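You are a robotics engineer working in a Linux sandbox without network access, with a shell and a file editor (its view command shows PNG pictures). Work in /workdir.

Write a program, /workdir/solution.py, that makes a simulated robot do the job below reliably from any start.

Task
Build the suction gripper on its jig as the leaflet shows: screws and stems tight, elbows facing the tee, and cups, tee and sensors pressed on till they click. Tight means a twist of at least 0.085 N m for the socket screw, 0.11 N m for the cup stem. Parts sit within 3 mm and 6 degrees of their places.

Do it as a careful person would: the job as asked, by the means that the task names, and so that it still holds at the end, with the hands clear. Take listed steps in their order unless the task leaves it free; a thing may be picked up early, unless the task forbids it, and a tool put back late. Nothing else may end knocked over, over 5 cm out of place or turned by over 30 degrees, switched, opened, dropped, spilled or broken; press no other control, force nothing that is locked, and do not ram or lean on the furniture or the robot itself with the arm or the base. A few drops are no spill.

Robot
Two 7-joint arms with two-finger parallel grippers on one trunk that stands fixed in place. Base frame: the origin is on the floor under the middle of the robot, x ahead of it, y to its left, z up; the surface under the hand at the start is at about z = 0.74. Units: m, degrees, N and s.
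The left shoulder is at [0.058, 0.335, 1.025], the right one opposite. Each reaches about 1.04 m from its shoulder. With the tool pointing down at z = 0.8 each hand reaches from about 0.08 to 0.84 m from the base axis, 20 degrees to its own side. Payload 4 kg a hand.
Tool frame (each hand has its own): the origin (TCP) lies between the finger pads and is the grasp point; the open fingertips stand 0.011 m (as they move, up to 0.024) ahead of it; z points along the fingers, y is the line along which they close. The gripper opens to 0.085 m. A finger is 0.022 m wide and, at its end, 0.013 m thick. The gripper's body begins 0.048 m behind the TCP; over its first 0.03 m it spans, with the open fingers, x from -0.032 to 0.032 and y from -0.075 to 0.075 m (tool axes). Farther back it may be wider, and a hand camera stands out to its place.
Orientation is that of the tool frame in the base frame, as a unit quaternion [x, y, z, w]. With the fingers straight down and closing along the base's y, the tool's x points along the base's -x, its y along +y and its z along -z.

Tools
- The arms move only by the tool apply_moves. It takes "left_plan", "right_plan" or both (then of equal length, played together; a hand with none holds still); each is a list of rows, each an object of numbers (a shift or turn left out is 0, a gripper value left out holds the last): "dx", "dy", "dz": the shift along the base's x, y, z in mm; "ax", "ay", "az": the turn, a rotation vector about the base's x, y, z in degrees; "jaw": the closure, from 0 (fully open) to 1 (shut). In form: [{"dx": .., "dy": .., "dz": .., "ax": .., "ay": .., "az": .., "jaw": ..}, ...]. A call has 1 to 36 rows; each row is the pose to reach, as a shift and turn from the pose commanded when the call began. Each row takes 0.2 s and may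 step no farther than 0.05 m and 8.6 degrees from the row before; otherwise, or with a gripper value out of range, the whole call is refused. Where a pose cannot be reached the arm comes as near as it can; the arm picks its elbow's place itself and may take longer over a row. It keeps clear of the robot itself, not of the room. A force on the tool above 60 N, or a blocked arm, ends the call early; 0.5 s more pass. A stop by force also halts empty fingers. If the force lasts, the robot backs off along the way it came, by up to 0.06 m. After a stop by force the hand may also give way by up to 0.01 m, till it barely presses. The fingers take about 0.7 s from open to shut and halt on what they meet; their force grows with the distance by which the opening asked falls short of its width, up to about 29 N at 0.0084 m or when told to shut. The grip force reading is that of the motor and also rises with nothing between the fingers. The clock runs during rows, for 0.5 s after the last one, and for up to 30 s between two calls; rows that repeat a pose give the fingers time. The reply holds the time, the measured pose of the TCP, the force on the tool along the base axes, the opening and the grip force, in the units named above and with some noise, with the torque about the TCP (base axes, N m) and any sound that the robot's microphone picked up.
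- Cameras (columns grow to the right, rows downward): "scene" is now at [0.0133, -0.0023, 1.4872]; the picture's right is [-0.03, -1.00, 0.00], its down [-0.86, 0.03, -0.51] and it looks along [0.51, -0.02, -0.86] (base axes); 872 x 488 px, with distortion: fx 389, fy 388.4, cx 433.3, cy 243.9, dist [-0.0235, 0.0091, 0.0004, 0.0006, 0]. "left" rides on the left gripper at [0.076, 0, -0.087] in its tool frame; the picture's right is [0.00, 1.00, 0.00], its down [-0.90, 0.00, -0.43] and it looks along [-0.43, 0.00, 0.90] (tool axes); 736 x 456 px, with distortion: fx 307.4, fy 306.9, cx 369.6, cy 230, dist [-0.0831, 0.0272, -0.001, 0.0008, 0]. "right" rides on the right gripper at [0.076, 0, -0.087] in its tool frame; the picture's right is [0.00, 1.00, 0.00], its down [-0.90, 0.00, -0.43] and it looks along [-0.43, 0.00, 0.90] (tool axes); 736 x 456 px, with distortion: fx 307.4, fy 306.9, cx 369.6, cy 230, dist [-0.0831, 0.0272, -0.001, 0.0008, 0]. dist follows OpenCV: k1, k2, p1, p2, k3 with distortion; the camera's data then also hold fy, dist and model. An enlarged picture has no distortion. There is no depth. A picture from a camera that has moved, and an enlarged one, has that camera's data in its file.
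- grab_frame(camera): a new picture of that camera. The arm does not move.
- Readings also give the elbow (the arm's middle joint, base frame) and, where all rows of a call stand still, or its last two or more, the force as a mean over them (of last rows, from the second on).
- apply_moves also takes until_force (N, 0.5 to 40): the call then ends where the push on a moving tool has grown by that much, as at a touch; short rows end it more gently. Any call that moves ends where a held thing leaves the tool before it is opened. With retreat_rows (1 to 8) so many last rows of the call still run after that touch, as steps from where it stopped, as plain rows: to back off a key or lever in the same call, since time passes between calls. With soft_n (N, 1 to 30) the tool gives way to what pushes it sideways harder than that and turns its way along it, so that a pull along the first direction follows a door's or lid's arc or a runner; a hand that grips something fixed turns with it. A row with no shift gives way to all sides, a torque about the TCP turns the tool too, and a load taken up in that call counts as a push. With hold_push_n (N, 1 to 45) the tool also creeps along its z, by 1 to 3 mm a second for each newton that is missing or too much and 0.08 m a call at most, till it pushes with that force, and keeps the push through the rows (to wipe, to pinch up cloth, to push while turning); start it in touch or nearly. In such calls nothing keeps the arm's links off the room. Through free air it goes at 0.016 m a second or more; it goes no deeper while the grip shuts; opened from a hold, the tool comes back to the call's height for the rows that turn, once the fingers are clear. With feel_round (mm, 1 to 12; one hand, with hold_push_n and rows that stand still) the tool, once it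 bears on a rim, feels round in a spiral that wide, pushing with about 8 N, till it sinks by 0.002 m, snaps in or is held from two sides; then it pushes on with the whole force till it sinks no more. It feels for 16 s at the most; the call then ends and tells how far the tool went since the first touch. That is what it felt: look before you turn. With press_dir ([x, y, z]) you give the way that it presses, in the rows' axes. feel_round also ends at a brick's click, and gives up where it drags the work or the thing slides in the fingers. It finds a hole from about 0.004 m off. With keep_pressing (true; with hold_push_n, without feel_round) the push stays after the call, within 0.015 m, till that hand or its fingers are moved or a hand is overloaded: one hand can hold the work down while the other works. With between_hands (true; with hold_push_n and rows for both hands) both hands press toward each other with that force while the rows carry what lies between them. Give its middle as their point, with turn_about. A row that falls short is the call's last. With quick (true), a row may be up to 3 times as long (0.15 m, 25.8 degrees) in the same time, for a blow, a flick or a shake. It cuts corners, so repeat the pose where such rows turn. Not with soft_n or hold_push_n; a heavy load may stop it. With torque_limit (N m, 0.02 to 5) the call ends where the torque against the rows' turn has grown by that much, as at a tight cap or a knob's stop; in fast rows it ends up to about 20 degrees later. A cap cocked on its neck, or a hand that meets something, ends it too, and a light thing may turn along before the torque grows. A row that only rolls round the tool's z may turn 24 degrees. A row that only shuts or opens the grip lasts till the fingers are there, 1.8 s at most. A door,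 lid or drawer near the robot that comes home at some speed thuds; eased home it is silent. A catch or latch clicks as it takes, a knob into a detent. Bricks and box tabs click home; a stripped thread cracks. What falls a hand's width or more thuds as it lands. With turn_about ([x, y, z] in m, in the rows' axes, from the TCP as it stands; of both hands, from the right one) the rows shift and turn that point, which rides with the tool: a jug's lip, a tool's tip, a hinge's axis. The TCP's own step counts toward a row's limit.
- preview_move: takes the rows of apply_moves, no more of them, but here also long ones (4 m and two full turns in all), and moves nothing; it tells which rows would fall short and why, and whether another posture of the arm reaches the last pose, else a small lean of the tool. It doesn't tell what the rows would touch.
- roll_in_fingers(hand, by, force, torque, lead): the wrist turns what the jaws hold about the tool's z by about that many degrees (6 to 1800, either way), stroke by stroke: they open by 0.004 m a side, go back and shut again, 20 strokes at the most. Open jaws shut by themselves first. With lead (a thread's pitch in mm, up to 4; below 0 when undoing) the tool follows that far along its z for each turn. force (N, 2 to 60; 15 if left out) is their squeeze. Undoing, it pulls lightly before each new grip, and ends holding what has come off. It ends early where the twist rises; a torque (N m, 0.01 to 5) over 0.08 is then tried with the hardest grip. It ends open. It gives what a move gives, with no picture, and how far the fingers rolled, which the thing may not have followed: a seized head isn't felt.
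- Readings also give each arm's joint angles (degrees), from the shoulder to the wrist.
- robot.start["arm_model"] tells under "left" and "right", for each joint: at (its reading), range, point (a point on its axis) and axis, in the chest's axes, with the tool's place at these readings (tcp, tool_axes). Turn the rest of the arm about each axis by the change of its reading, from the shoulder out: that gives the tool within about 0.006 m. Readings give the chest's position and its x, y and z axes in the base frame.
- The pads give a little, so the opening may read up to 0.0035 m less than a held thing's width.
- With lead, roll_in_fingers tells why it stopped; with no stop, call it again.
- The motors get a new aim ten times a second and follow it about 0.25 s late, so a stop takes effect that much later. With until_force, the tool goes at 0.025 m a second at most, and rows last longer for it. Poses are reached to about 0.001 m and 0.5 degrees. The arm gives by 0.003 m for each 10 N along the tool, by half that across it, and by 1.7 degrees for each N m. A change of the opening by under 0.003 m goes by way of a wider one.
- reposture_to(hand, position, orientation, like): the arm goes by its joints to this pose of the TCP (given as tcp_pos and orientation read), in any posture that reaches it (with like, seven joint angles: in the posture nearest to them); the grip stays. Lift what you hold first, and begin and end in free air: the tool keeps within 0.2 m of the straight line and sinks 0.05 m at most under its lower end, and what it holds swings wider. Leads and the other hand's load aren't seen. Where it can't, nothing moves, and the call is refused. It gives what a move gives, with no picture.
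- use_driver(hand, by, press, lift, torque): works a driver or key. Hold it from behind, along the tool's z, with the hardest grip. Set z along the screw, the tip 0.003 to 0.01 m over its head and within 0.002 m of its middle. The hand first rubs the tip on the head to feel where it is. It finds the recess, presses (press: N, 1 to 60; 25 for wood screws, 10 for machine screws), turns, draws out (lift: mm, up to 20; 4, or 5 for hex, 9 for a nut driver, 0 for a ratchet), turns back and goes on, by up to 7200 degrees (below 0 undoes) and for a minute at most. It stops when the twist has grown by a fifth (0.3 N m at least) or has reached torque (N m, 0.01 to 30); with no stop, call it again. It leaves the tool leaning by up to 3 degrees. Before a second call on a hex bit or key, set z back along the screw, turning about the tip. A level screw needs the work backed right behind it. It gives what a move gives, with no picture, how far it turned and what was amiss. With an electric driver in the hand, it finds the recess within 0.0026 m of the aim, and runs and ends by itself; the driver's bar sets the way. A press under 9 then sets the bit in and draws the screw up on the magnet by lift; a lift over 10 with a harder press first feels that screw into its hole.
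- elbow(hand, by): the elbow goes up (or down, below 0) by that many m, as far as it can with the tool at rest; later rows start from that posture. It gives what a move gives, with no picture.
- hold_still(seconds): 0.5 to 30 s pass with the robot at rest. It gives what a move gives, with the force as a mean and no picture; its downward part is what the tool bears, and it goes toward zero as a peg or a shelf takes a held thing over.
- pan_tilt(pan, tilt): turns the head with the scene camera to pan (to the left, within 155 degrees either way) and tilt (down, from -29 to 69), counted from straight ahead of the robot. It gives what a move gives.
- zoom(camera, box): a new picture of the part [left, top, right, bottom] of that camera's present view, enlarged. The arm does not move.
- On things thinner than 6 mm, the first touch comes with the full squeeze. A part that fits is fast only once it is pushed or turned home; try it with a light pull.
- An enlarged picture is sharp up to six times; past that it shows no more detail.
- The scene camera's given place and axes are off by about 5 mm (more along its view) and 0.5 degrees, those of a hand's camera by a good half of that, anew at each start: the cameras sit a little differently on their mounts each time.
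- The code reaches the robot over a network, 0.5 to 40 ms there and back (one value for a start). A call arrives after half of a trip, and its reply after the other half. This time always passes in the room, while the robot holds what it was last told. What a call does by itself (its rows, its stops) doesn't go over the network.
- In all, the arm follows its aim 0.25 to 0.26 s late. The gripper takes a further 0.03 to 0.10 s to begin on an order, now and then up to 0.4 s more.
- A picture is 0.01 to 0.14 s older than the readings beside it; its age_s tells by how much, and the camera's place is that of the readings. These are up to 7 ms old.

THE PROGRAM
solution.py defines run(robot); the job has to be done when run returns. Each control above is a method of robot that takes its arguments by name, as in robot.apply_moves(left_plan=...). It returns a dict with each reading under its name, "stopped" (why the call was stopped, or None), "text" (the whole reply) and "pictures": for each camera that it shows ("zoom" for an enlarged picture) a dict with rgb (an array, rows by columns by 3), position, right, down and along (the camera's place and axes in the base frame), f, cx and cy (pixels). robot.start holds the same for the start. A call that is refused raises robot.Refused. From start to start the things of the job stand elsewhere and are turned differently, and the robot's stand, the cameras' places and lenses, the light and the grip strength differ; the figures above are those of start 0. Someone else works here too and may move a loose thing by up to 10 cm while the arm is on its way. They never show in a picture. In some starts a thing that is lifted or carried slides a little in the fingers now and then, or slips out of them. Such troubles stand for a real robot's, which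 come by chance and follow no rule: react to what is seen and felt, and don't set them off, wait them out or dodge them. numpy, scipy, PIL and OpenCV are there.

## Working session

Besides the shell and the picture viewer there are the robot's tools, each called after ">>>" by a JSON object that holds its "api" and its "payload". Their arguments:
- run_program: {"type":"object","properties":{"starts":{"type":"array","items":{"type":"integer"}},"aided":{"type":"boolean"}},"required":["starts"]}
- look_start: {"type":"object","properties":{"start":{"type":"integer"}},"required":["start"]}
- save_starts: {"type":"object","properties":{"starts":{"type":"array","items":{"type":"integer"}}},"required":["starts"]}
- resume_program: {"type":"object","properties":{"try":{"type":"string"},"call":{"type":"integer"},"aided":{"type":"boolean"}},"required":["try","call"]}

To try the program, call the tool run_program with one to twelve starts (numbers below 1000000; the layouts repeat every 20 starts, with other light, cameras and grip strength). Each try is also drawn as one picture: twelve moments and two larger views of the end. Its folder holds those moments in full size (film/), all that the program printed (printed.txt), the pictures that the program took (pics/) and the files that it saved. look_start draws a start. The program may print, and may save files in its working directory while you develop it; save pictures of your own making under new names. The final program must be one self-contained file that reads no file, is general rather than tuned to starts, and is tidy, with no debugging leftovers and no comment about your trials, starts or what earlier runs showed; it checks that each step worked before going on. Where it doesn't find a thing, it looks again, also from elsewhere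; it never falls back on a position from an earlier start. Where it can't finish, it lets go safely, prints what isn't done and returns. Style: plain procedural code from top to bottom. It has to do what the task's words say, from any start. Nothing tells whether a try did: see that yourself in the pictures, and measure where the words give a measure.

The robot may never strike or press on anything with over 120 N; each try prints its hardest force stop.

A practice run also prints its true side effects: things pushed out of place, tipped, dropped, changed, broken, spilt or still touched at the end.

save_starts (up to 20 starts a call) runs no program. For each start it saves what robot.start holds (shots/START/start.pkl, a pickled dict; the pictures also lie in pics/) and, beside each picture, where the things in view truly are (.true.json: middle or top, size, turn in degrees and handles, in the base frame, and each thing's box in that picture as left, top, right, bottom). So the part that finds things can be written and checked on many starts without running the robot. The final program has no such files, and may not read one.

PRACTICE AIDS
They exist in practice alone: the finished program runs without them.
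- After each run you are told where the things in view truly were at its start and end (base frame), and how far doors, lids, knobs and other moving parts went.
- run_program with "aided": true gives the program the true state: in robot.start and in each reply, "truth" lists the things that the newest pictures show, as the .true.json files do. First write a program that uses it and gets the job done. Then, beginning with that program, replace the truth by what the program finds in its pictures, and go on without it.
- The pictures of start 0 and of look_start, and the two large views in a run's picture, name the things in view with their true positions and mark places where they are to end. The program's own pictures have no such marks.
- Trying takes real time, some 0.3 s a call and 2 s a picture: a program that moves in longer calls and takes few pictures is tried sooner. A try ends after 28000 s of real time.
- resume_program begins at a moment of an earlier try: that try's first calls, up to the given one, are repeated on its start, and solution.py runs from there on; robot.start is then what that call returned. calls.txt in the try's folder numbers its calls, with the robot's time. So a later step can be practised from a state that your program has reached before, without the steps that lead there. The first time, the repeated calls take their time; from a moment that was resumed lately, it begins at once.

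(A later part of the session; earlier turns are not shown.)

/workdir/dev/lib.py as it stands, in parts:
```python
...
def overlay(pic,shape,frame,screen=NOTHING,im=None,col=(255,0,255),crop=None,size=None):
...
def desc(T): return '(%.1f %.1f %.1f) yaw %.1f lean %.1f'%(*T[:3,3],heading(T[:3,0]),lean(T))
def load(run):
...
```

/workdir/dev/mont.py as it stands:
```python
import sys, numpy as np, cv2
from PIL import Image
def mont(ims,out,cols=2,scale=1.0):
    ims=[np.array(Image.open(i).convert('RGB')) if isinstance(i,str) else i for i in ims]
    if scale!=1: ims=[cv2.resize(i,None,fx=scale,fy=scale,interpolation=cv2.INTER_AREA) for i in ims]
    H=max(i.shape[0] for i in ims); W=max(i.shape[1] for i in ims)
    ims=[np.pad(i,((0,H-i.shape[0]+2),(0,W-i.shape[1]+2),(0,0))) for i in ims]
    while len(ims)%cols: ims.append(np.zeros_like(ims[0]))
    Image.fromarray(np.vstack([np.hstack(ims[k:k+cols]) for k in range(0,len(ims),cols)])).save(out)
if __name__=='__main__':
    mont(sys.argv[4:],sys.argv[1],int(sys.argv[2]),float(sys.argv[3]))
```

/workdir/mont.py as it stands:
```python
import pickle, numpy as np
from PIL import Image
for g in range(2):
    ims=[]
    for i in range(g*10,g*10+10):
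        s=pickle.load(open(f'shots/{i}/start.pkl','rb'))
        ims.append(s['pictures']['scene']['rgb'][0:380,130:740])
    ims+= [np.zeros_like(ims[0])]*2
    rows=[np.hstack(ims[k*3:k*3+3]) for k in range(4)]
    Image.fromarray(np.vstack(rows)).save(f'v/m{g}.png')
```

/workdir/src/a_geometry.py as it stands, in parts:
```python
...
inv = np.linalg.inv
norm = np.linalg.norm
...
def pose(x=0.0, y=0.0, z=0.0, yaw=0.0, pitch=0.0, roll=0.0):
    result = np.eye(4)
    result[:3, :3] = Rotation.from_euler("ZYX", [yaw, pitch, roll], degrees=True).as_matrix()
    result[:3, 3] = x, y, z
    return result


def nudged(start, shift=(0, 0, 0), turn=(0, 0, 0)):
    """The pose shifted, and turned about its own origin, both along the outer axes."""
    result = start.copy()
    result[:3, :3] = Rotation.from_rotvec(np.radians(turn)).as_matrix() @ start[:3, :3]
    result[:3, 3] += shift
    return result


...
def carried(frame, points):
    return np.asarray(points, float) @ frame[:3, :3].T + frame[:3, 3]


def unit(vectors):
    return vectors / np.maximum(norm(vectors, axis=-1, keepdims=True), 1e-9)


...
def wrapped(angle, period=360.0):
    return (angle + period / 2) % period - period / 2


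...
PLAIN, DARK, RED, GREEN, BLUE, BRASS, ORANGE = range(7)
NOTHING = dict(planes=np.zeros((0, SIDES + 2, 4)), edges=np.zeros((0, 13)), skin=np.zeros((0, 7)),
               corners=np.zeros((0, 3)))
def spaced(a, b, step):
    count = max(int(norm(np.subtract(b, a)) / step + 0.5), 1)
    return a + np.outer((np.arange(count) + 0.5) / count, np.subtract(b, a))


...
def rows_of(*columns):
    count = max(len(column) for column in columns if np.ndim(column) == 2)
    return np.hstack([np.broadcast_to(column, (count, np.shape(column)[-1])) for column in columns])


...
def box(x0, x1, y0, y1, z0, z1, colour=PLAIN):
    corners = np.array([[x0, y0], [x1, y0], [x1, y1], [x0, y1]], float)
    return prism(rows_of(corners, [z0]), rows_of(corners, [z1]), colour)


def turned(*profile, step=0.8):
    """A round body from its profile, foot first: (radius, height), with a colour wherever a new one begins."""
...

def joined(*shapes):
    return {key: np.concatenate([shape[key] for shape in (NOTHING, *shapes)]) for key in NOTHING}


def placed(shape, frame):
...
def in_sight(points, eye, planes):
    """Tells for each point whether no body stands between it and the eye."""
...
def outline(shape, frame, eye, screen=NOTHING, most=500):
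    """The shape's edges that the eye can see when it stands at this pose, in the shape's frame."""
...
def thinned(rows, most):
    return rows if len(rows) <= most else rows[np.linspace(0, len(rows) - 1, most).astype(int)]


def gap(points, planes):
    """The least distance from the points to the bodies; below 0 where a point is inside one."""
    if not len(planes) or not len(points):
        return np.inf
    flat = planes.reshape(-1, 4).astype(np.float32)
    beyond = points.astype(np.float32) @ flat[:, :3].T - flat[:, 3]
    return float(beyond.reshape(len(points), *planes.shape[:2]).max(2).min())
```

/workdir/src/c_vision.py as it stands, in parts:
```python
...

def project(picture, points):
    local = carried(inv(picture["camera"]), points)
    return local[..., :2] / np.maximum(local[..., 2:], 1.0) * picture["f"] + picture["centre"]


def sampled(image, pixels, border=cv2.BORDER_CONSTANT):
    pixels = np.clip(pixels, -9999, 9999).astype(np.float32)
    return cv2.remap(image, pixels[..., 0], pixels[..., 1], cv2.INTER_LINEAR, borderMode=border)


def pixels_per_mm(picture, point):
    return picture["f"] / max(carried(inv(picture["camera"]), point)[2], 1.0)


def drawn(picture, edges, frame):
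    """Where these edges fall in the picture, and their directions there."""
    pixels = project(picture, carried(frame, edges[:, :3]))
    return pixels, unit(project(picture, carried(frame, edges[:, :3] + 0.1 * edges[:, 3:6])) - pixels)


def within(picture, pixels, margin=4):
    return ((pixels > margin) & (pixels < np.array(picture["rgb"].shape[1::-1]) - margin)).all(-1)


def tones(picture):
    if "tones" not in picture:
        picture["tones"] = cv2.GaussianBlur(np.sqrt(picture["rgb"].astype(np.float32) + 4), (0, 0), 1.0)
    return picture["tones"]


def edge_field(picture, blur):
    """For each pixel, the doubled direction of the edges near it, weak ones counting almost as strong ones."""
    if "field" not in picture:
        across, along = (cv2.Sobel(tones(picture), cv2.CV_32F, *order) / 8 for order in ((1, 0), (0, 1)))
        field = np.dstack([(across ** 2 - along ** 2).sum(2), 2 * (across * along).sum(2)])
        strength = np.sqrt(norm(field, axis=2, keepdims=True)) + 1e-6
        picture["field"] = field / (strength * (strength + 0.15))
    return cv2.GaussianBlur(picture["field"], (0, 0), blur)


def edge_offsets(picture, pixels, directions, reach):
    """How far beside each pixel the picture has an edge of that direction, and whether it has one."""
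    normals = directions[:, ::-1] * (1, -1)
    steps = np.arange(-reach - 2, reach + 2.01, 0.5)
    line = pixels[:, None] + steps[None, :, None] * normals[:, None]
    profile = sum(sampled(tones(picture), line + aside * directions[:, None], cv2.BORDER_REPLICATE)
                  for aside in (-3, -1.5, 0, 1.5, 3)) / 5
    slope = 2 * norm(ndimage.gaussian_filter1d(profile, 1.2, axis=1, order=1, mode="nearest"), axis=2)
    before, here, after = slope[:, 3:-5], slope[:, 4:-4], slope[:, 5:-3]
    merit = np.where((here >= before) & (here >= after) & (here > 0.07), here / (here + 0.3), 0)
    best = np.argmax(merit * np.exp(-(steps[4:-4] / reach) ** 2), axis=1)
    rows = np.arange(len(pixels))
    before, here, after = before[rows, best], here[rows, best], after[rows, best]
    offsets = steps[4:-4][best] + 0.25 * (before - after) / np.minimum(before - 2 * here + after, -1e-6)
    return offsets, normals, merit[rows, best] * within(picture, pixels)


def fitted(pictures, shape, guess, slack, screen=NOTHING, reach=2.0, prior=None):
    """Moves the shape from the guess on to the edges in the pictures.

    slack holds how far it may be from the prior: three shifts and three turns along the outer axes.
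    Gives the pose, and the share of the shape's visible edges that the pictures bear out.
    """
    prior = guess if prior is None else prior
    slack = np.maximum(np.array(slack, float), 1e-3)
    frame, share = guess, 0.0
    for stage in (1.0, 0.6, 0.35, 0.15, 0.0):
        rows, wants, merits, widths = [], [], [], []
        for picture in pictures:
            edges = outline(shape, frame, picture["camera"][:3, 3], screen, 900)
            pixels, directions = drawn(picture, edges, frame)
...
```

View /workdir/v/a.png

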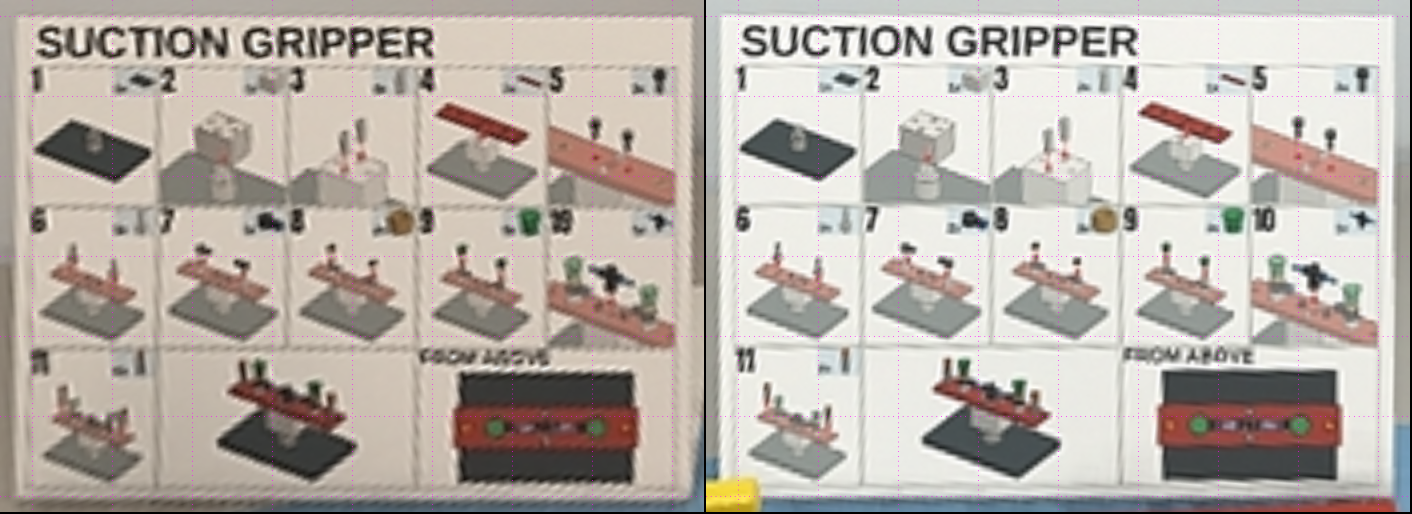

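View /workdir/v/b.png

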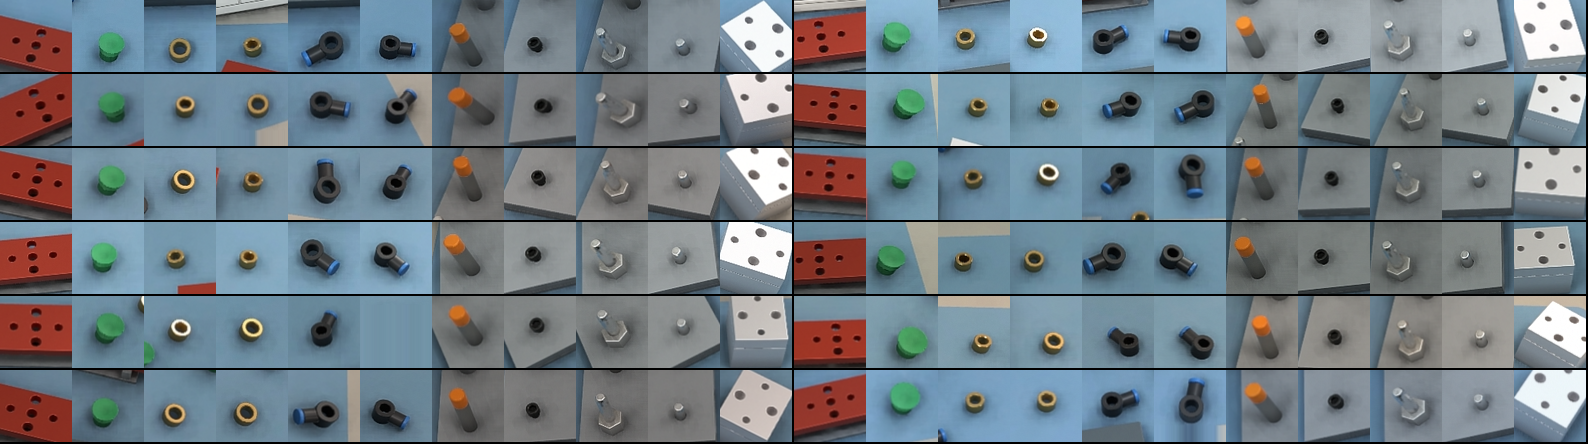

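```bash
cd /workdir
sed -n '/^def run/,$p' runs/015_start0/solution.py; cut -c1-190 runs/015_start0/printed.txt | head -90
```

```text
def run(robot):
    sys.stdout=open('out.txt','w')
    init(robot); h='left'
    s=J+[0,-18]
    def at(yaw,z): return [*(s-np.array([np.cos(np.radians(yaw)),np.sin(np.radians(yaw))])*6),z]
    mm(h,at(70,880),70,jaw=jaw(16)); mm(h,at(70,831+tip(10)),70,step=12); grip(h,1)
    curve(h,'screw',s,5,9); curve(h,'screw',s,-3,16); grip(h,jaw(16)); print(tr('screw',s))
    rel(h,[0,0,60],3)
    for xy,dy in (([466,265],-55),([469,319],55)):
        pick(h,xy,87,770,8,'stem')
        mm(h,[*(J+[0,dy]),910],87); roll(h,178)
        s=J+[0,dy]
        put(h,'stem',s,265,877.3,874)
        r=roll(h,-300,hold_push_n=4); b2(h,'stroke')
        grip(h,jaw(16))
        for k in range(3):
            roll(h,S['r']['left_joint angles'][6]+150,j=jaw(16)); grip(h,1)
            r=roll(h,-312,dz=-0.8); grip(h,jaw(16)); print(tr('stem',s))
        y=tr('stem',s)[1]; y=(y+90)%60+60
        grip(h,jaw(28)); roll(h,(y-yawof(h))%360); mm(h,[*s,834+tip(17)]); grip(h,1); b2(h,'hex')
        curve(h,'stem',s,-3,12 if dy<0 else 4)
        grip(h,jaw(28)); print(tr('stem',s))
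        rel(h,[0,0,70],3)
    mm(h,[400,300,950],0); h='right'
    for (x,y,a),dy in (((314,40,118),-55),((601,-137,-100),55)):
        xy=np.array([x,y])-7*np.array([np.cos(np.radians(a)),np.sin(np.radians(a))])
        yaw=-62 if a>0 else -100; yaw2=-90
        pick(h,xy,yaw,741.5,18,'elbow'); put(h,'elbow',J+[0,dy],yaw2,873+1.5+tip(18),843+1.5+tip(18)); leave(h,18,'elbow'); print(tr('elbow',J+[0,dy]))
    for xy,dy in (([313,-8],-55),([642,105],55)):
        pick(h,xy,-90,741.5,16,'spacer'); put(h,'spacer',J+[0,dy],-90,873+1.5+tip(16),856+1.5+tip(16)); leave(h,16,'spacer')
    for xy,dy in (([538,-176],-55),([344,-277],55)):
        pick(h,xy,-90,743,21,'cup'); put(h,'cup',J+[0,dy],-90,873+3+tip(21),866+3+tip(21)); press(h,'cup',J+[0,dy]); leave(h,21,'cup')
    mm(h,[400,-300,950],0); h='left'
    pick(h,[572,219],87,768,14,'tee'); put(h,'tee',J,90,830+21+tip(14),822+21+tip(14)); press(h,'tee',J); leave(h,14,'tee')
    for xy,dy in (([521,262],-87),([524,316],87)):
        pick(h,xy,87,785,12,'sensor'); put(h,'sensor',J+[0,dy],90,830+38+tip(12),822+38+tip(12)); press(h,'sensor',J+[0,dy]); leave(h,12,'sensor')
    save(); sys.stdout.flush()
```

```bash
cd /workdir && sed -n '/^def run/,$p' runs/014_start0/solution.py | head -60; cut -c1-170 runs/014_start0/printed.txt | head -50
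```

```text
def run(robot):
    sys.stdout=open('out.txt','w')
    init(robot); h='left'; b2(h,'start')
    for sy in (-1,1):
        s=J+[0,18*sy]; mid=90
        def at(yaw,z):
            u=np.array([np.cos(np.radians(yaw)),np.sin(np.radians(yaw))])*6*sy
            return [*(s+u),z]
        mm(h,at(mid+25,880),mid+25,jaw=jaw(16))
        print(tr('screw',s))
        for k in range(10 if sy<0 else 2):
            mm(h,at(mid+24,831+tip(10)),mid+24,jaw=jaw(16),step=12); grip(h,1); b2(h,'grip')
            p=pose(h)[0]*1000; c=[(s[0]-p[0])/1000,(s[1]-p[1])/1000,0]
            r=call('apply_moves',left_plan=[dict(az=-3*(i+1)) for i in range(16)],turn_about=c,torque_limit=0.2); b2(h,'stroke')
            T,F=tz(h); print('   ',T,F,tr('screw',s))
            grip(h,jaw(16))
            if r['stopped'] or (T[2]>0.06 and k>0 and last>0.06): break
            last=T[2]
        print(tr('screw',s))
        rel(h,[0,0,30],2)
    rel(h,[0,0,30],2)
    for xy,dy,off in (([466,265],-55,[2,0]),([469,319],55,[0,0])):
        pick(h,xy,87,770,8,'stem')
        mm(h,[*(J+[0,dy]),910],87); roll(h,178)
        s=J+[0,dy]
        mm(h,[*(s+off),881],265); rel(h,[0,0,-10],5,until_force=4); b2(h,'down')
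        if pose(h)[0][2]>0.8745:
            call('apply_moves',left_plan=[{}]*3,hold_push_n=8,feel_round=4); b2(h,'feel')
        print(tr('stem',s))
        r=roll(h,-300,torque_limit=0.16,hold_push_n=4); b2(h,'stroke')
        grip(h,jaw(28)); print(tr('stem',s))
        for k in range(6):
            roll(h,S['r']['left_joint angles'][6]+140,j=jaw(28)); mm(h,[*s,836+tip(17)]); grip(h,1); b2(h,'grip')
            r=roll(h,-288,torque_limit=0.16,dz=-0.8); b2(h,'stroke')
            print('   ',*tz(h,2),tr('stem',s))
            if r['stopped']: break
            grip(h,jaw(28))
        for tq in ((0.1,0.1,0.1,0.2,0.2) if dy>0 else (0.1,)):
            r=roll(h,-40,step=2,torque_limit=tq); b2(h,'more'); print('   ',*tz(h,2),tr('stem',s))
        grip(h,jaw(28)); print(tr('stem',s))
        rel(h,[0,0,60],3); snap('left','done',[220,110,520,296])
        j7=S['r']['left_joint angles'][6]; roll(h,j7-30)
    save(); sys.stdout.flush()
```

```bash
cd /workdir && cut -c1-175 runs/015_start0/out.txt | head -75; echo ......; cut -c1-175 runs/014_start0/out.txt | head -42
```

```text
    screw 74:-0.03/81/9.3 80:-0.03/86/9.3 84:-0.02/91/9.3 89:-0.01/96/9.3 94:-0.04/101/9.3 99:-0.01/106/9.3 105:-0.05/111/9.3 110:-0.03/116/9.3 115:-0.01/121/9.3
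    screw 112:-0.02/118/9.3 109:0.01/115/9.3 106:-0.03/113/9.3 103:-0.02/110/9.3 100:0.01/107/9.3 97:-0.00/104/9.3 93:0.01/101/9.3 91:0.01/99/9.3 88:0.01/96/9.3 85:0.02/94/9.3
([0.411, 0.032, 0.826], 95.0, 0)
stem grip 577.5 [0.4668, 0.2642, 0.7955] rv [-0.1  0.  87.2] F [-0.18, -0.32, 0.25] T [0.01, 0.02, 0.04] op 0.009 28.9
stem down 588.6 [410.4  -3.1 875.3] yaw -95 j7 -83.0 F [0.6, 0.3, 0.8] T [-0.01, 0.01, -0.03] op 0.009 29.5 stopped in row 4 (left hand): the force on the tool changed by as m
([0.41, -0.006, 0.852], 85.0, 0)
stroke 597.0 [409.7  -4.5 872.8] yaw -35 j7 165.2 F [0.1, 0.1, 3.4] T [0.02, 0.03, 0.04] op 0.009 28.5
([0.411, -0.005, 0.85], -165.0, 0)
([0.411, -0.005, 0.849], -118.0, 0)
([0.41, -0.005, 0.848], 99.0, 0)
hex 638.9 [411.6  -1.5 855.7] yaw 69 j7 75.0 F [-0.25, -0.15, 0.28] T [0.01, 0.05, 0.04] op 0.017 28.9
    stem 66:0.15/96/17.0 63:0.18/93/17.0 60:0.14/90/17.0 57:0.20/88/17.0 54:0.17/85/17.0 51:0.27/82/17.1 48:0.42/82/17.4 45:0.39/82/18.1 42:0.31/82/18.4 39:0.35/82/18.4 36:0.2
([0.409, -0.005, 0.848], 82.0, 0)
stem grip 669.8 [0.4677, 0.3181, 0.7949] rv [-0.1  0.  87.2] F [0.79, 0.13, 0.19] T [0.02, -0.06, -0.01] op 0.0088 29.2
stem down 680.3 [407.2 104.6 878.6] yaw -95 j7 -62.8 F [0.6, -0.4, 1.9] T [-0.01, -0.01, -0.02] op 0.0088 28.5 stopped in row 3 (left hand): the force on the tool changed by a
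circ 683.2 [408.4 104.1 877. ] yaw -95 j7 -63.0 F [0.2, -1.0, 3.6] T [-0.01, 0.01, -0.03] op 0.0088 28.9
circ 686.1 [408.4 104.1 877. ] yaw -95 j7 -63.3 F [0.0, 0.5, 3.5] T [-0.05, -0.03, 0.01] op 0.0088 29.1
stem down2 687.1 [408.5 104.1 877.4] yaw -95 j7 -63.4 F [0.8, 0.1, 0.8] T [0.01, -0.02, 0.01] op 0.0088 28.6 stopped in row 2 (left hand): the force on the tool changed by as 
([0.409, 0.103, 0.854], 85.0, 0)
stroke 695.4 [408.5 105.  873.7] yaw -35 j7 176.8 F [0.3, 4.5, 4.3] T [0.01, 0.02, 0.02] op 0.0088 28.6
([0.409, 0.105, 0.851], -167.0, 0)
([0.409, 0.105, 0.85], -119.0, 0)
([0.409, 0.105, 0.848], -72.0, 0)
hex 736.5 [411.  105.8 858.3] yaw 78 j7 75.2 F [-0.33, 0.54, 0.16] T [0.02, 0.03, 0.0] op 0.0167 28.8
    stem 75:-0.00/-75/16.7 72:-0.00/-78/16.7 69:-0.00/-81/16.7 65:-0.01/-84/16.7
([0.41, 0.105, 0.848], -84.0, 0)
elbow grip 756.0 [0.3165, 0.0336, 0.7657] rv [  0.1  -0.1 -62.3] F [-0.15, 0.18, 0.18] T [-0.02, -0.04, 0.0] op 0.0177 28.1
elbow down 762.3 [409.7  -3.5 896.2] yaw -90 j7 32.7 F [0.0, 0.4, 0.8] T [-0.03, 0.01, 0.02] op 0.0177 28.4 stopped in row 5 (right hand): the force on the tool changed by as 
elbow down2 763.2 [409.9  -3.4 896. ] yaw -90 j7 32.7 F [-1.9, -0.2, 0.1] T [0.01, -0.01, 0.0] op 0.0177 29.2 stopped in row 2 (right hand): the force on the tool changed by a
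([0.411, 0.002, 0.876], 89.0, 0)
elbow open 764.4 [0.4112, -0.0028, 0.896] rv [  0.1  -0.1 -90. ] F [-0.15, -0.28, 0.17] T [0.02, 0.01, -0.01] op 0.0256 0.0
([0.411, 0.002, 0.849], 89.0, 0)
elbow grip 772.9 [0.6017, -0.1301, 0.7668] rv [   0.4   -0.3 -100.1] F [-0.04, -0.05, -0.06] T [-0.01, 0.01, 0.0] op 0.0176 28.8
elbow down 783.1 [410.1 107.  867.5] yaw -90 j7 26.4 F [0.0, -1.1, 2.1] T [-0.06, 0.0, -0.02] op 0.0176 29.1 stopped in row 13 (right hand): the force on the tool changed by a
([0.411, 0.1, 0.848], -89.0, 0)
elbow open 784.2 [0.411, 0.1078, 0.8675] rv [  0.    0.  -89.7] F [-0.12, -0.4, 0.06] T [-0.02, -0.01, -0.02] op 0.0256 0.1
([0.411, 0.098, 0.849], -90.0, 0)
spacer grip 791.6 [0.3143, -0.0083, 0.7661] rv [  0.1  -0.3 -90.4] F [0.19, 0.04, 0.18] T [-0.01, 0.02, -0.02] op 0.0162 28.8
spacer down 799.2 [410.9  -6.7 879.1] yaw -90 j7 32.7 F [-0.8, -0.5, 0.7] T [0.0, 0.0, 0.01] op 0.0162 29.1 stopped in row 8 (right hand): the force on the tool changed by as 
([0.41, -0.006, 0.86], -120.0, 0)
spacer open 800.4 [0.4109, -0.0067, 0.8791] rv [ -0.4  -0.3 -90.3] F [0.02, 0.02, 0.14] T [0.01, -0.03, -0.02] op 0.024 0.2
spacer grip 810.6 [0.6398, 0.1047, 0.7667] rv [ -0.1   0.  -90.3] F [-0.1, -0.25, -0.04] T [-0.02, 0.01, 0.0] op 0.0162 28.7
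spacer down 819.6 [413.2 108.2 898.9] yaw -90 j7 31.7 F [-0.8, 0.0, 1.6] T [0.0, 0.0, -0.01] op 0.0162 29.4 stopped in row 4 (right hand): the force on the tool changed by as 
circ 822.5 [413.3 108.1 898.8] yaw -90 j7 31.7 F [-0.5, -0.2, 3.7] T [0.03, 0.02, -0.01] op 0.0162 28.4
circ 825.4 [414.  107.7 899.5] yaw -90 j7 31.8 F [-0.2, 1.3, 4.2] T [0.0, -0.01, 0.03] op 0.0162 29.1
spacer down2 826.5 [414.1 107.8 899.5] yaw -90 j7 31.7 F [0.5, -0.3, 1.5] T [0.0, 0.0, -0.02] op 0.0162 29.3 stopped in row 3 (right hand): the force on the tool changed by as
([0.414, 0.109, 0.878], 147.0, 1)
spacer open 827.6 [0.4126, 0.1065, 0.8988] rv [  0.3   0.1 -89.8] F [-0.11, -0.01, 0.71] T [-0.03, -0.02, -0.03] op 0.0244 0.0
cup grip 835.6 [0.537, -0.1766, 0.7681] rv [ -0.1  -0.3 -90. ] F [0.09, 0.01, 0.13] T [0.01, 0.0, 0.0] op 0.0212 28.8
cup down 843.2 [409.3  -3.7 900.3] yaw -90 j7 37.5 F [-0.7, -0.6, 0.3] T [0.01, 0.02, -0.01] op 0.0212 28.7 stopped in row 4 (right hand): the force on the tool changed by as 
circ 846.1 [411.7  -4.2 900.9] yaw -90 j7 37.4 F [0.8, -1.0, 3.4] T [-0.02, 0.01, 0.01] op 0.0212 28.3
circ 849.0 [411.4  -3.8 900.6] yaw -90 j7 37.4 F [-0.2, -0.5, 3.3] T [-0.02, 0.01, 0.04] op 0.0212 28.7
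cup down2 850.0 [411.6  -4.2 900.4] yaw -90 j7 37.5 F [-1.0, 1.0, 1.4] T [-0.05, -0.03, 0.05] op 0.0212 28.7 stopped in row 2 (right hand): the force on the tool changed by as
([0.41, -0.003, 0.882], -25.0, 5)
press 8 851.6 [411.3  -4.2 899.9] yaw -90 j7 37.2 F [0.49, -1.73, 6.24] T [-0.08, -0.03, 0.01] op 0.0212 28.5
([0.41, -0.003, 0.881], -25.0, 5)
press 14 853.2 [ 4.117e+02 -7.000e-01  8.965e+02] yaw -90 j7 37.2 F [0.07, 0.14, 10.22] T [-0.07, -0.01, 0.01] op 0.0212 29.2
([0.411, -0.003, 0.879], -24.0, 17)
press 20 854.7 [411.6  -0.9 891.3] yaw -90 j7 36.9 F [-0.08, 0.63, 15.71] T [-0.05, 0.01, -0.03] op 0.0212 29.1
([0.411, -0.004, 0.875], -22.0, 28)
press 28 856.3 [4.125e+02 1.000e-01 8.910e+02] yaw -90 j7 36.9 F [-0.98, -1.42, 25.96] T [-0.05, 0.02, 0.0] op 0.0212 29.0
([0.412, -0.004, 0.874], -21.0, 31)
press 36 857.8 [4.14e+02 5.00e-01 8.86e+02] yaw -90 j7 36.8 F [-1.39, -2.33, 31.74] T [-0.18, 0.14, 0.0] op 0.0208 29.2
([0.413, -0.004, 0.874], -19.0, 35)
cup open 859.9 [0.4135, 0.003, 0.8868] rv [  1.1  -0.5 -89.7] F [0.02, 0.2, 0.12] T [-0.01, 0.01, 0.01] op 0.0292 0.0
cup grip 868.0 [0.3461, -0.2776, 0.7687] rv [  0.    0.  -89.7] F [0.06, 0.01, 0.2] T [0.01, -0.01, -0.04] op 0.0212 28.7
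cup down 875.8 [412.5 106.6 901.7] yaw -90 j7 29.3 F [0.1, 0.6, 1.0] T [0.03, 0.0, -0.01] op 0.0212 29.2 stopped in row 4 (right hand): the force on the tool changed by as muc
circ 878.7 [412.2 106.8 901.4] yaw -90 j7 29.1 F [-0.6, 1.6, 3.5] T [-0.01, -0.01, -0.04] op 0.0212 29.0
circ 881.6 [413.2 106.5 901.2] yaw -90 j7 29.1 F [-0.2, 0.6, 3.9] T [-0.02, 0.02, -0.02] op 0.0212 28.9
cup down2 882.8 [413.3 106.3 901.3] yaw -90 j7 29.1 F [-0.6, -0.6, 0.9] T [-0.02, 0.02, -0.01] op 0.0212 28.5 stopped in row 3 (right hand): the force on the tool changed by a
([0.413, 0.108, 0.882], 110.0, 4)
press 8 884.3 [413.2 107.3 900. ] yaw -90 j7 29.1 F [-0.37, 0.95, 6.1] T [0.04, 0.02, -0.01] op 0.0212 29.1
([0.413, 0.109, 0.882], 110.0, 4)
press 14 885.9 [412.9 108.4 899.2] yaw -90 j7 29.0 F [-0.07, 0.53, 12.34] T [-0.02, 0.09, 0.02] op 0.0212 28.7
([0.413, 0.11, 0.881], 110.0, 4)
......
start 520.6 [409.6  68.3 918.6] yaw 25 j7 94.0 F [-0.02, 0.25, 0.18] T [0.03, -0.01, 0.0] op 0.0148 0.1
([0.41, 0.032, 0.826], 75.0, 0)
grip 525.6 [413.3  25.9 856.1] yaw 114 j7 12.6 F [-0.47, -0.3, 0.78] T [0.0, 0.0, -0.02] op 0.009 28.3
stroke 529.2 [408.6  24.7 856.4] yaw 91 j7 31.3 F [0.0, -0.5, 0.9] T [-0.05, -0.02, 0.03] op 0.0089 28.9 stopped in row 9 (left hand): the torque grew by the amount asked; the
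    [0.007 0.013 0.047] [-0.4  0.2  0. ] ([0.409, 0.032, 0.826], 66.0, 0)
([0.409, 0.032, 0.826], 66.0, 0)
([0.411, 0.068, 0.826], 81.0, 0)
grip 538.0 [407.8  75.6 855.6] yaw 114 j7 16.2 F [1.46, 0.99, 1.15] T [0.0, -0.06, -0.02] op 0.0083 28.8
stroke 539.4 [408.5  73.  855.7] yaw 106 j7 23.0 F [1.0, 0.8, 0.4] T [0.01, 0.0, 0.03] op 0.0089 28.5 stopped in row 4 (left hand): the torque grew by the amount asked; the co
    [0.003 0.013 0.033] [ 0.1 -0.4  0.1] ([0.41, 0.068, 0.826], 80.0, 0)
([0.41, 0.068, 0.826], 80.0, 0)
stem grip 550.8 [0.4667, 0.2648, 0.7927] rv [-0.3  0.  87.1] F [-0.66, 0.06, 0.07] T [0.0, 0.04, -0.01] op 0.0086 28.9
stem up 553.0 [0.4669, 0.2631, 0.911] rv [-0.1  0.1 86.9] F [0.3, 0.3, -0.4] T [-0.01, 0.06, 0.0] op 0.0086 28.9
down 560.5 [411.3  -3.  875.7] yaw -95 j7 -84.4 F [-0.5, 0.2, 0.8] T [0.06, -0.06, 0.01] op 0.0086 29.1 stopped in row 5 (left hand): the force on the tool changed by as much 
feel 577.6 [408.5  -7.5 870.4] yaw -95 j7 -86.0 F [0.6, -0.93, 7.38] T [0.03, 0.02, 0.01] op 0.0086 29.0 the left tool went since the first touch: [-0.0026, -0.0028, -0.0038]
([0.409, -0.007, 0.85], 85.0, 2)
stroke 585.9 [408.9  -6.1 870.9] yaw -35 j7 161.8 F [-0.3, 2.3, 4.3] T [0.28, -0.01, 0.02] op 0.0086 29.1
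([0.409, -0.005, 0.851], 145.0, 0)
grip 594.4 [408.9  -3.8 859.7] yaw -93 j7 -77.9 F [0.16, -0.18, 0.15] T [0.0, -0.04, 0.02] op 0.0197 28.9
stroke 598.8 [408.9  -3.8 860.2] yaw -21 j7 112.2 F [0.4, -1.0, 0.8] T [0.0, -0.01, 0.01] op 0.0197 28.9
    [ 0.03   0.005 -0.005] [-0.  -0.5 -0. ] ([0.411, -0.005, 0.85], -142.0, 0)
grip 608.0 [411.7  -5.1 859.2] yaw -128 j7 -50.7 F [-0.1, -0.3, 0.26] T [-0.02, -0.04, 0.03] op 0.0188 29.0
stroke 612.2 [411.2  -4.6 858.1] yaw -57 j7 144.1 F [-1.3, -0.8, 2.1] T [-0.03, 0.01, -0.04] op 0.0188 28.5
    [-0.015 -0.03  -0.025] [-0.9 -1.   2.2] ([0.412, -0.005, 0.849], -72.0, 0)
grip 621.7 [411.   -6.4 860.3] yaw -133 j7 -44.6 F [0.04, -1.33, 0.07] T [-0.06, 0.0, 0.07] op 0.0196 28.8
stroke 625.1 [412.3  -4.7 860.2] yaw 28 j7 82.6 F [3.4, -2.2, 0.1] T [-0.07, -0.08, -0.16] op 0.0196 28.5 stopped in row 10 (left hand): the torque grew by the amount asked; t
    [-0.06  -0.085 -0.16 ] [ 3.1 -1.5  0.3] ([0.411, -0.005, 0.848], 96.0, 0)
more 628.4 [409.3  -3.5 860.5] yaw 25 j7 85.8 F [1.1, -1.1, 0.2] T [0.01, -0.01, -0.03] op 0.0191 28.9 stopped in row 4 (left hand): the torque grew by the amount asked; the c
    [ 0.015 -0.04  -0.075] [1.5 0.3 0. ] ([0.409, -0.005, 0.848], 93.0, 0)
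([0.409, -0.005, 0.848], 93.0, 0)
stem grip 639.9 [0.4681, 0.3217, 0.7967] rv [-0.4  0.3 86.9] F [1.62, -0.01, -0.12] T [0.01, -0.13, 0.01] op 0.0087 28.6
stem up 642.3 [0.4677, 0.3199, 0.9109] rv [-0.3 -0.1 86.9] F [0.0, -0.9, -1.0] T [-0.01, 0.01, -0.01] op 0.0087 29.3
down 649.5 [411.5 106.8 878.7] yaw -95 j7 -62.7 F [0.5, 0.7, 0.1] T [0.03, 0.01, -0.02] op 0.0087 28.7 stopped in row 4 (left hand): the force on the tool changed by as much a
feel 666.6 [412.2 105.  873.1] yaw -96 j7 -62.0 F [-0.1, 0.29, 7.35] T [-0.01, 0.08, -0.02] op 0.0087 28.7 the left tool went since the first touch: [0.0008, -0.0029, -0.0034]
([0.412, 0.107, 0.851], 84.0, 2)
stroke 675.0 [413.7 103.9 873.1] yaw -36 j7 177.1 F [-0.3, -2.1, 2.6] T [-0.24, 0.03, 0.01] op 0.0087 28.9
([0.411, 0.105, 0.851], 144.0, 0)
grip 683.1 [409.6 105.3 861.4] yaw -81 j7 -70.1 F [-0.38, 0.31, 0.52] T [0.01, 0.01, 0.0] op 0.0191 28.3
stroke 687.2 [410.5 105.3 859.8] yaw -9 j7 102.9 F [-0.5, -2.7, 0.6] T [-0.02, 0.0, -0.01] op 0.0167 29.7
    [-0.045 -0.01  -0.03 ] [-0.4 -2.7  0.1] ([0.411, 0.105, 0.85], -159.0, 0)
grip 696.0 [409.4 105.2 858.7] yaw -126 j7 -35.8 F [0.09, -0.58, 0.26] T [0.0, -0.01, 0.02] op 0.0169 29.5
stroke 700.1 [409.9 104.5 858.5] yaw -55 j7 142.8 F [0.6, -1.1, 0.7] T [-0.07, 0.0, 0.03] op 0.0169 28.8
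```

```bash
cd /workdir && python3 - <<'E'
s=open('src/a_geometry.py').read()
s=s.replace('''def joined(*shapes):''','''def lines(facing, step, *ends):
    """Straight marks that show from the side that they face."""
    return dict(NOTHING, edges=np.vstack([rows_of(spaced(a, b, step), unit(np.subtract(b, a)), facing, facing, [0])
                                          for a, b in ends]))


def joined(*shapes):''')
s=s.replace('''def gap(points, planes):
    """The least distance from the points to the bodies; below 0 where a point is inside one."""
    if not len(planes) or not len(points):
        return np.inf
    flat = planes.reshape(-1, 4).astype(np.float32)
    beyond = points.astype(np.float32) @ flat[:, :3].T - flat[:, 3]
    return float(beyond.reshape(len(points), *planes.shape[:2]).max(2).min())
''','''def gaps(points, planes):
    """How far each point is from the bodies at least; below 0 where it is inside one."""
    result = np.full(len(points), np.inf)
    points = np.asarray(points, np.float32).T
    for body in planes.astype(np.float32):
        result = np.minimum(result, (body[:, :3] @ points - body[:, 3:]).max(0))
    return result


def middle(shape):
    return (shape["corners"].min(0) + shape["corners"].max(0)) / 2


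def grid(radius, step):
    """Level shifts that fill a disc."""
    ticks = np.arange(-int(radius / step), int(radius / step) + 1) * step
    shifts = np.array(np.meshgrid(ticks, ticks, [0.0])).reshape(3, -1).T
    return shifts[norm(shifts, axis=1) <= radius]
''')
open('src/a_geometry.py','w').write(s)

s=open('src/c_vision.py').read()
old=s[s.index('def edge_field'):s.index('def edge_offsets')]
new='''def edge_field(picture, blur):
    """For each pixel, the doubled direction of the edges near it, weak ones counting almost as strong ones."""
    if "field" not in picture:
        across, along = (cv2.Sobel(tones(picture), cv2.CV_32F, *order) / 8 for order in ((1, 0), (0, 1)))
        field = np.dstack([(across ** 2 - along ** 2).sum(2), 2 * (across * along).sum(2)])
        strength = np.sqrt(norm(field, axis=2, keepdims=True)) + 1e-6
        picture["field"] = field / (strength * (strength + 0.25))
    return cv2.GaussianBlur(picture["field"], (0, 0), blur) * np.float32(np.hypot(1, blur / 2))


def colour_map(picture, colour):
    """How well each pixel fits that colour, from 0 to 1."""
    if colour not in picture:
        smooth = cv2.GaussianBlur(picture["rgb"].astype(np.float32) / 255, (0, 0), 0.8)
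        hue, saturation, value = cv2.split(cv2.cvtColor(smooth, cv2.COLOR_RGB2HSV))
        if colour == DARK:
            match = np.clip((0.55 - value / np.percentile(value, 75)) / 0.15, 0, 1)
        else:
            wanted, width, least = HUES[colour]
            match = np.clip(2 - 2 * abs(wrapped(hue - wanted)) / width, 0, 1) * np.clip((saturation - least) / 0.15, 0, 1)
        picture[colour] = match.astype(np.float32)
    return picture[colour]


def searched(picture, shape, guesses, shifts, step, screen=NOTHING):
    """Tries each guess at each shift. Gives for each shift how well its best guess fits the picture, and which it is."""
    eye, view = picture["camera"][:3, 3], inv(picture["camera"])
    centre = carried(guesses[0], middle(shape))
    field = edge_field(picture, max(0.5 * step * pixels_per_mm(picture, centre + shifts.mean(0)), 0.7))
    cells = np.unique(np.round((shifts - shifts.mean(0)) / (0.15 * norm(centre + shifts.mean(0) - eye))),
                      axis=0, return_inverse=True)[1].ravel()
    scores = np.zeros((len(shifts), len(guesses)))
    for cell in range(cells.max() + 1):
        mean = shifts[cells == cell].mean(0)
        moves = ((shifts[cells == cell] - mean) @ view[:3, :3].T).astype(np.float32)[:, None]

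        def swept(points):
            local = carried(view @ frame, points).astype(np.float32) + moves
            return local[..., :2] * (np.float32(picture["f"]) / np.maximum(local[..., 2:], 1)) + picture["centre"]

        for i, guess in enumerate(guesses):
            frame = nudged(guess, mean)
            edges = outline(shape, frame, eye, screen, 140)
            pixels, directions = drawn(picture, edges, frame)
            edges, directions = edges[within(picture, pixels, -20)], directions[within(picture, pixels, -20)]
            if len(edges) < 10:
                continue
            doubled = np.c_[directions[:, 1] ** 2 - directions[:, 0] ** 2, -2 * directions[:, 0] * directions[:, 1]]
            score = (sampled(field, swept(edges[:, :3])) * doubled).sum((1, 2)) / max(len(edges), 30)
            skin = coloured_skin(shape, frame, eye, screen)
            matches = [sampled(colour_map(picture, colour), swept(skin[skin[:, 6] == colour, :3])).mean(1)
                       for colour in np.unique(skin[:, 6])]
            scores[cells == cell, i] = score * (0.25 + 0.75 * np.mean(matches, 0) if matches else 1)
    return scores.max(1), scores.argmax(1)


def coloured_skin(shape, frame, eye, screen):
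    own_eye = carried(inv(frame), eye)
    skin = shape["skin"][shape["skin"][:, 6] != PLAIN]
    skin = thinned(skin[(unit(own_eye - skin[:, :3]) * skin[:, 3:6]).sum(1) > 0.25], 60)
    skin = skin[in_sight(skin[:, :3], own_eye, shape["planes"])]
    return skin[in_sight(carried(frame, skin[:, :3]), eye, screen["planes"])]


def best_match(picture, shape, guesses, shifts, step, screen=NOTHING):
    scores, choices = searched(picture, shape, guesses, shifts, step, screen)
    return nudged(guesses[choices[scores.argmax()]], shifts[scores.argmax()]), scores.max()


'''
s=s.replace(old,new)
s=s.replace('''def project(picture''','''HUES = {RED: (5, 20, 0.4), GREEN: (140, 40, 0.3), BLUE: (213, 25, 0.42), BRASS: (40, 35, 0.2), ORANGE: (26, 18, 0.45)}


def project(picture''',1)
open('src/c_vision.py','w').write(s)

s=open('src/b_parts.py').read()
s+='''
JIG = joined(box(-95, 95, -60, 60, 0, 15), turned((16, 15), (16, 42)))
TRAY = box(-105, 105, -80, 80, 0, 15)
LEAFLET = placed(joined(box(0, 4, -210, 210, 0, 300), box(-0.6, 0, -177, -63, 31, 56, RED),
                        box(-0.3, 0, -174, -66, 9, 78, DARK)), pose(z=4, pitch=30))
'''
open('src/b_parts.py','w').write(s)
E
cat > /tmp/a.py <<'E'
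exec(open('/workdir/dev/lib.py').read())
TABLE=740
ims=[]
for s in range(12):
    P=load('/workdir/runs/017_start%d'%s); p=P[5]; t0=time.time()
    jig,sc=best_match(p,JIG,[pose(430,0,TABLE,90+a) for a in range(-20,21,5)],grid(200,6),6); jig,sh=fitted([p],JIG,jig,(8,8,0,0,0,4),reach=6)
    out='%2d jig %s %.2f %.2f'%(s,desc(jig),sc,sh)
    tray,sc=best_match(p,TRAY,[pose(*carried(jig,(220,-70,0)),a) for a in range(-40,41,4)],grid(130,6),6); tray,sh=fitted([p],TRAY,tray,(8,8,0,0,0,4),reach=6)
    out+=' tray %s %.2f %.2f'%(desc(tray),sc,sh)
    lf,sc=best_match(P[4],LEAFLET,[pose(*carried(jig,(0,-270,0)),a) for a in range(-30,31,3)],grid(220,8),8); lf,sh=fitted([P[4]],LEAFLET,lf,(12,12,0,0,0,4),reach=10)
    out+=' leaf %s %.2f %.2f  %.1fs'%(desc(lf),sc,sh,time.time()-t0); print(out)
    im=overlay(P[4],JIG,jig); im=overlay(P[4],TRAY,tray,im=im); im=overlay(P[4],LEAFLET,lf,im=im); ims.append(im[:330,150:650])
mont(ims,'v/a.png',4)
E
python3 /tmp/a.py
```

```text
 0 jig (399.1 50.2 740.0) yaw 90.0 lean 0.0 0.71 0.91 tray (481.5 262.2 740.0) yaw -3.7 lean 0.0 0.78 0.76 leaf (697.4 -2.6 740.0) yaw 11.1 lean 0.0 0.46 0.98  1.0s
 1 jig (458.9 -92.5 740.0) yaw 90.4 lean 0.0 0.68 0.88 tray (500.4 141.3 740.0) yaw 3.8 lean 0.0 0.79 0.96 leaf (675.3 13.7 740.0) yaw -3.4 lean 0.0 0.54 0.99  0.9s
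 2 jig (411.1 -4.6 740.0) yaw 90.3 lean 0.0 0.71 0.85 tray (401.9 248.5 740.0) yaw -12.9 lean 0.0 0.73 0.91 leaf (699.5 -111.4 740.0) yaw -8.6 lean 0.0 0.45 1.00  0.9s
 3 jig (513.1 47.0 740.0) yaw 90.4 lean 0.0 0.69 0.84 tray (570.6 291.4 740.0) yaw -2.0 lean 0.0 0.71 0.78 leaf (779.6 48.7 740.0) yaw -1.9 lean 0.0 0.51 1.00  0.9s
 4 jig (412.9 49.0 740.0) yaw 90.2 lean 0.0 0.71 0.87 tray (463.2 297.5 740.0) yaw -2.7 lean 0.0 0.73 0.79 leaf (669.7 169.2 740.0) yaw -14.4 lean 0.0 0.52 0.97  1.0s
 5 jig (465.7 -0.3 740.0) yaw 90.6 lean 0.0 0.69 0.80 tray (508.6 219.0 740.0) yaw 1.4 lean 0.0 0.74 0.75 leaf (769.6 75.8 740.0) yaw 8.4 lean 0.0 0.50 0.82  0.9s
 6 jig (460.1 3.5 740.0) yaw 90.0 lean 0.0 0.69 0.87 tray (458.8 273.2 740.0) yaw 9.0 lean 0.0 0.76 0.78 leaf (739.8 97.0 740.0) yaw -10.9 lean 0.0 0.49 1.00  0.9s
 7 jig (458.3 9.3 740.0) yaw 90.2 lean 0.0 0.66 0.91 tray (458.2 220.1 740.0) yaw 4.4 lean 0.0 0.75 0.77 leaf (744.6 98.7 740.0) yaw 8.4 lean 0.0 0.57 1.00  0.9s
 8 jig (362.6 -49.6 740.0) yaw 89.9 lean 0.0 0.70 0.91 tray (391.1 191.4 740.0) yaw 25.7 lean 0.0 0.76 0.95 leaf (659.3 -10.6 740.0) yaw -3.4 lean 0.0 0.51 1.00  1.0s
 9 jig (451.0 -54.3 740.0) yaw 89.9 lean 0.0 0.68 0.88 tray (437.3 171.0 740.0) yaw -2.3 lean 0.0 0.78 0.75 leaf (722.5 -8.4 740.0) yaw -6.1 lean 0.0 0.54 1.00  0.9s
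10 jig (352.4 52.1 740.0) yaw 90.5 lean 0.0 0.74 0.84 tray (407.7 286.6 740.0) yaw 17.4 lean 0.0 0.75 0.79 leaf (643.5 97.8 740.0) yaw -6.2 lean 0.0 0.49 0.91  1.0s
11 jig (413.3 -2.0 740.0) yaw 90.6 lean 0.0 0.71 0.90 tray (411.2 212.6 740.0) yaw 3.1 lean 0.0 0.84 0.78 leaf (655.5 13.4 740.0) yaw 4.8 lean 0.0 0.40 1.00  0.9s
```

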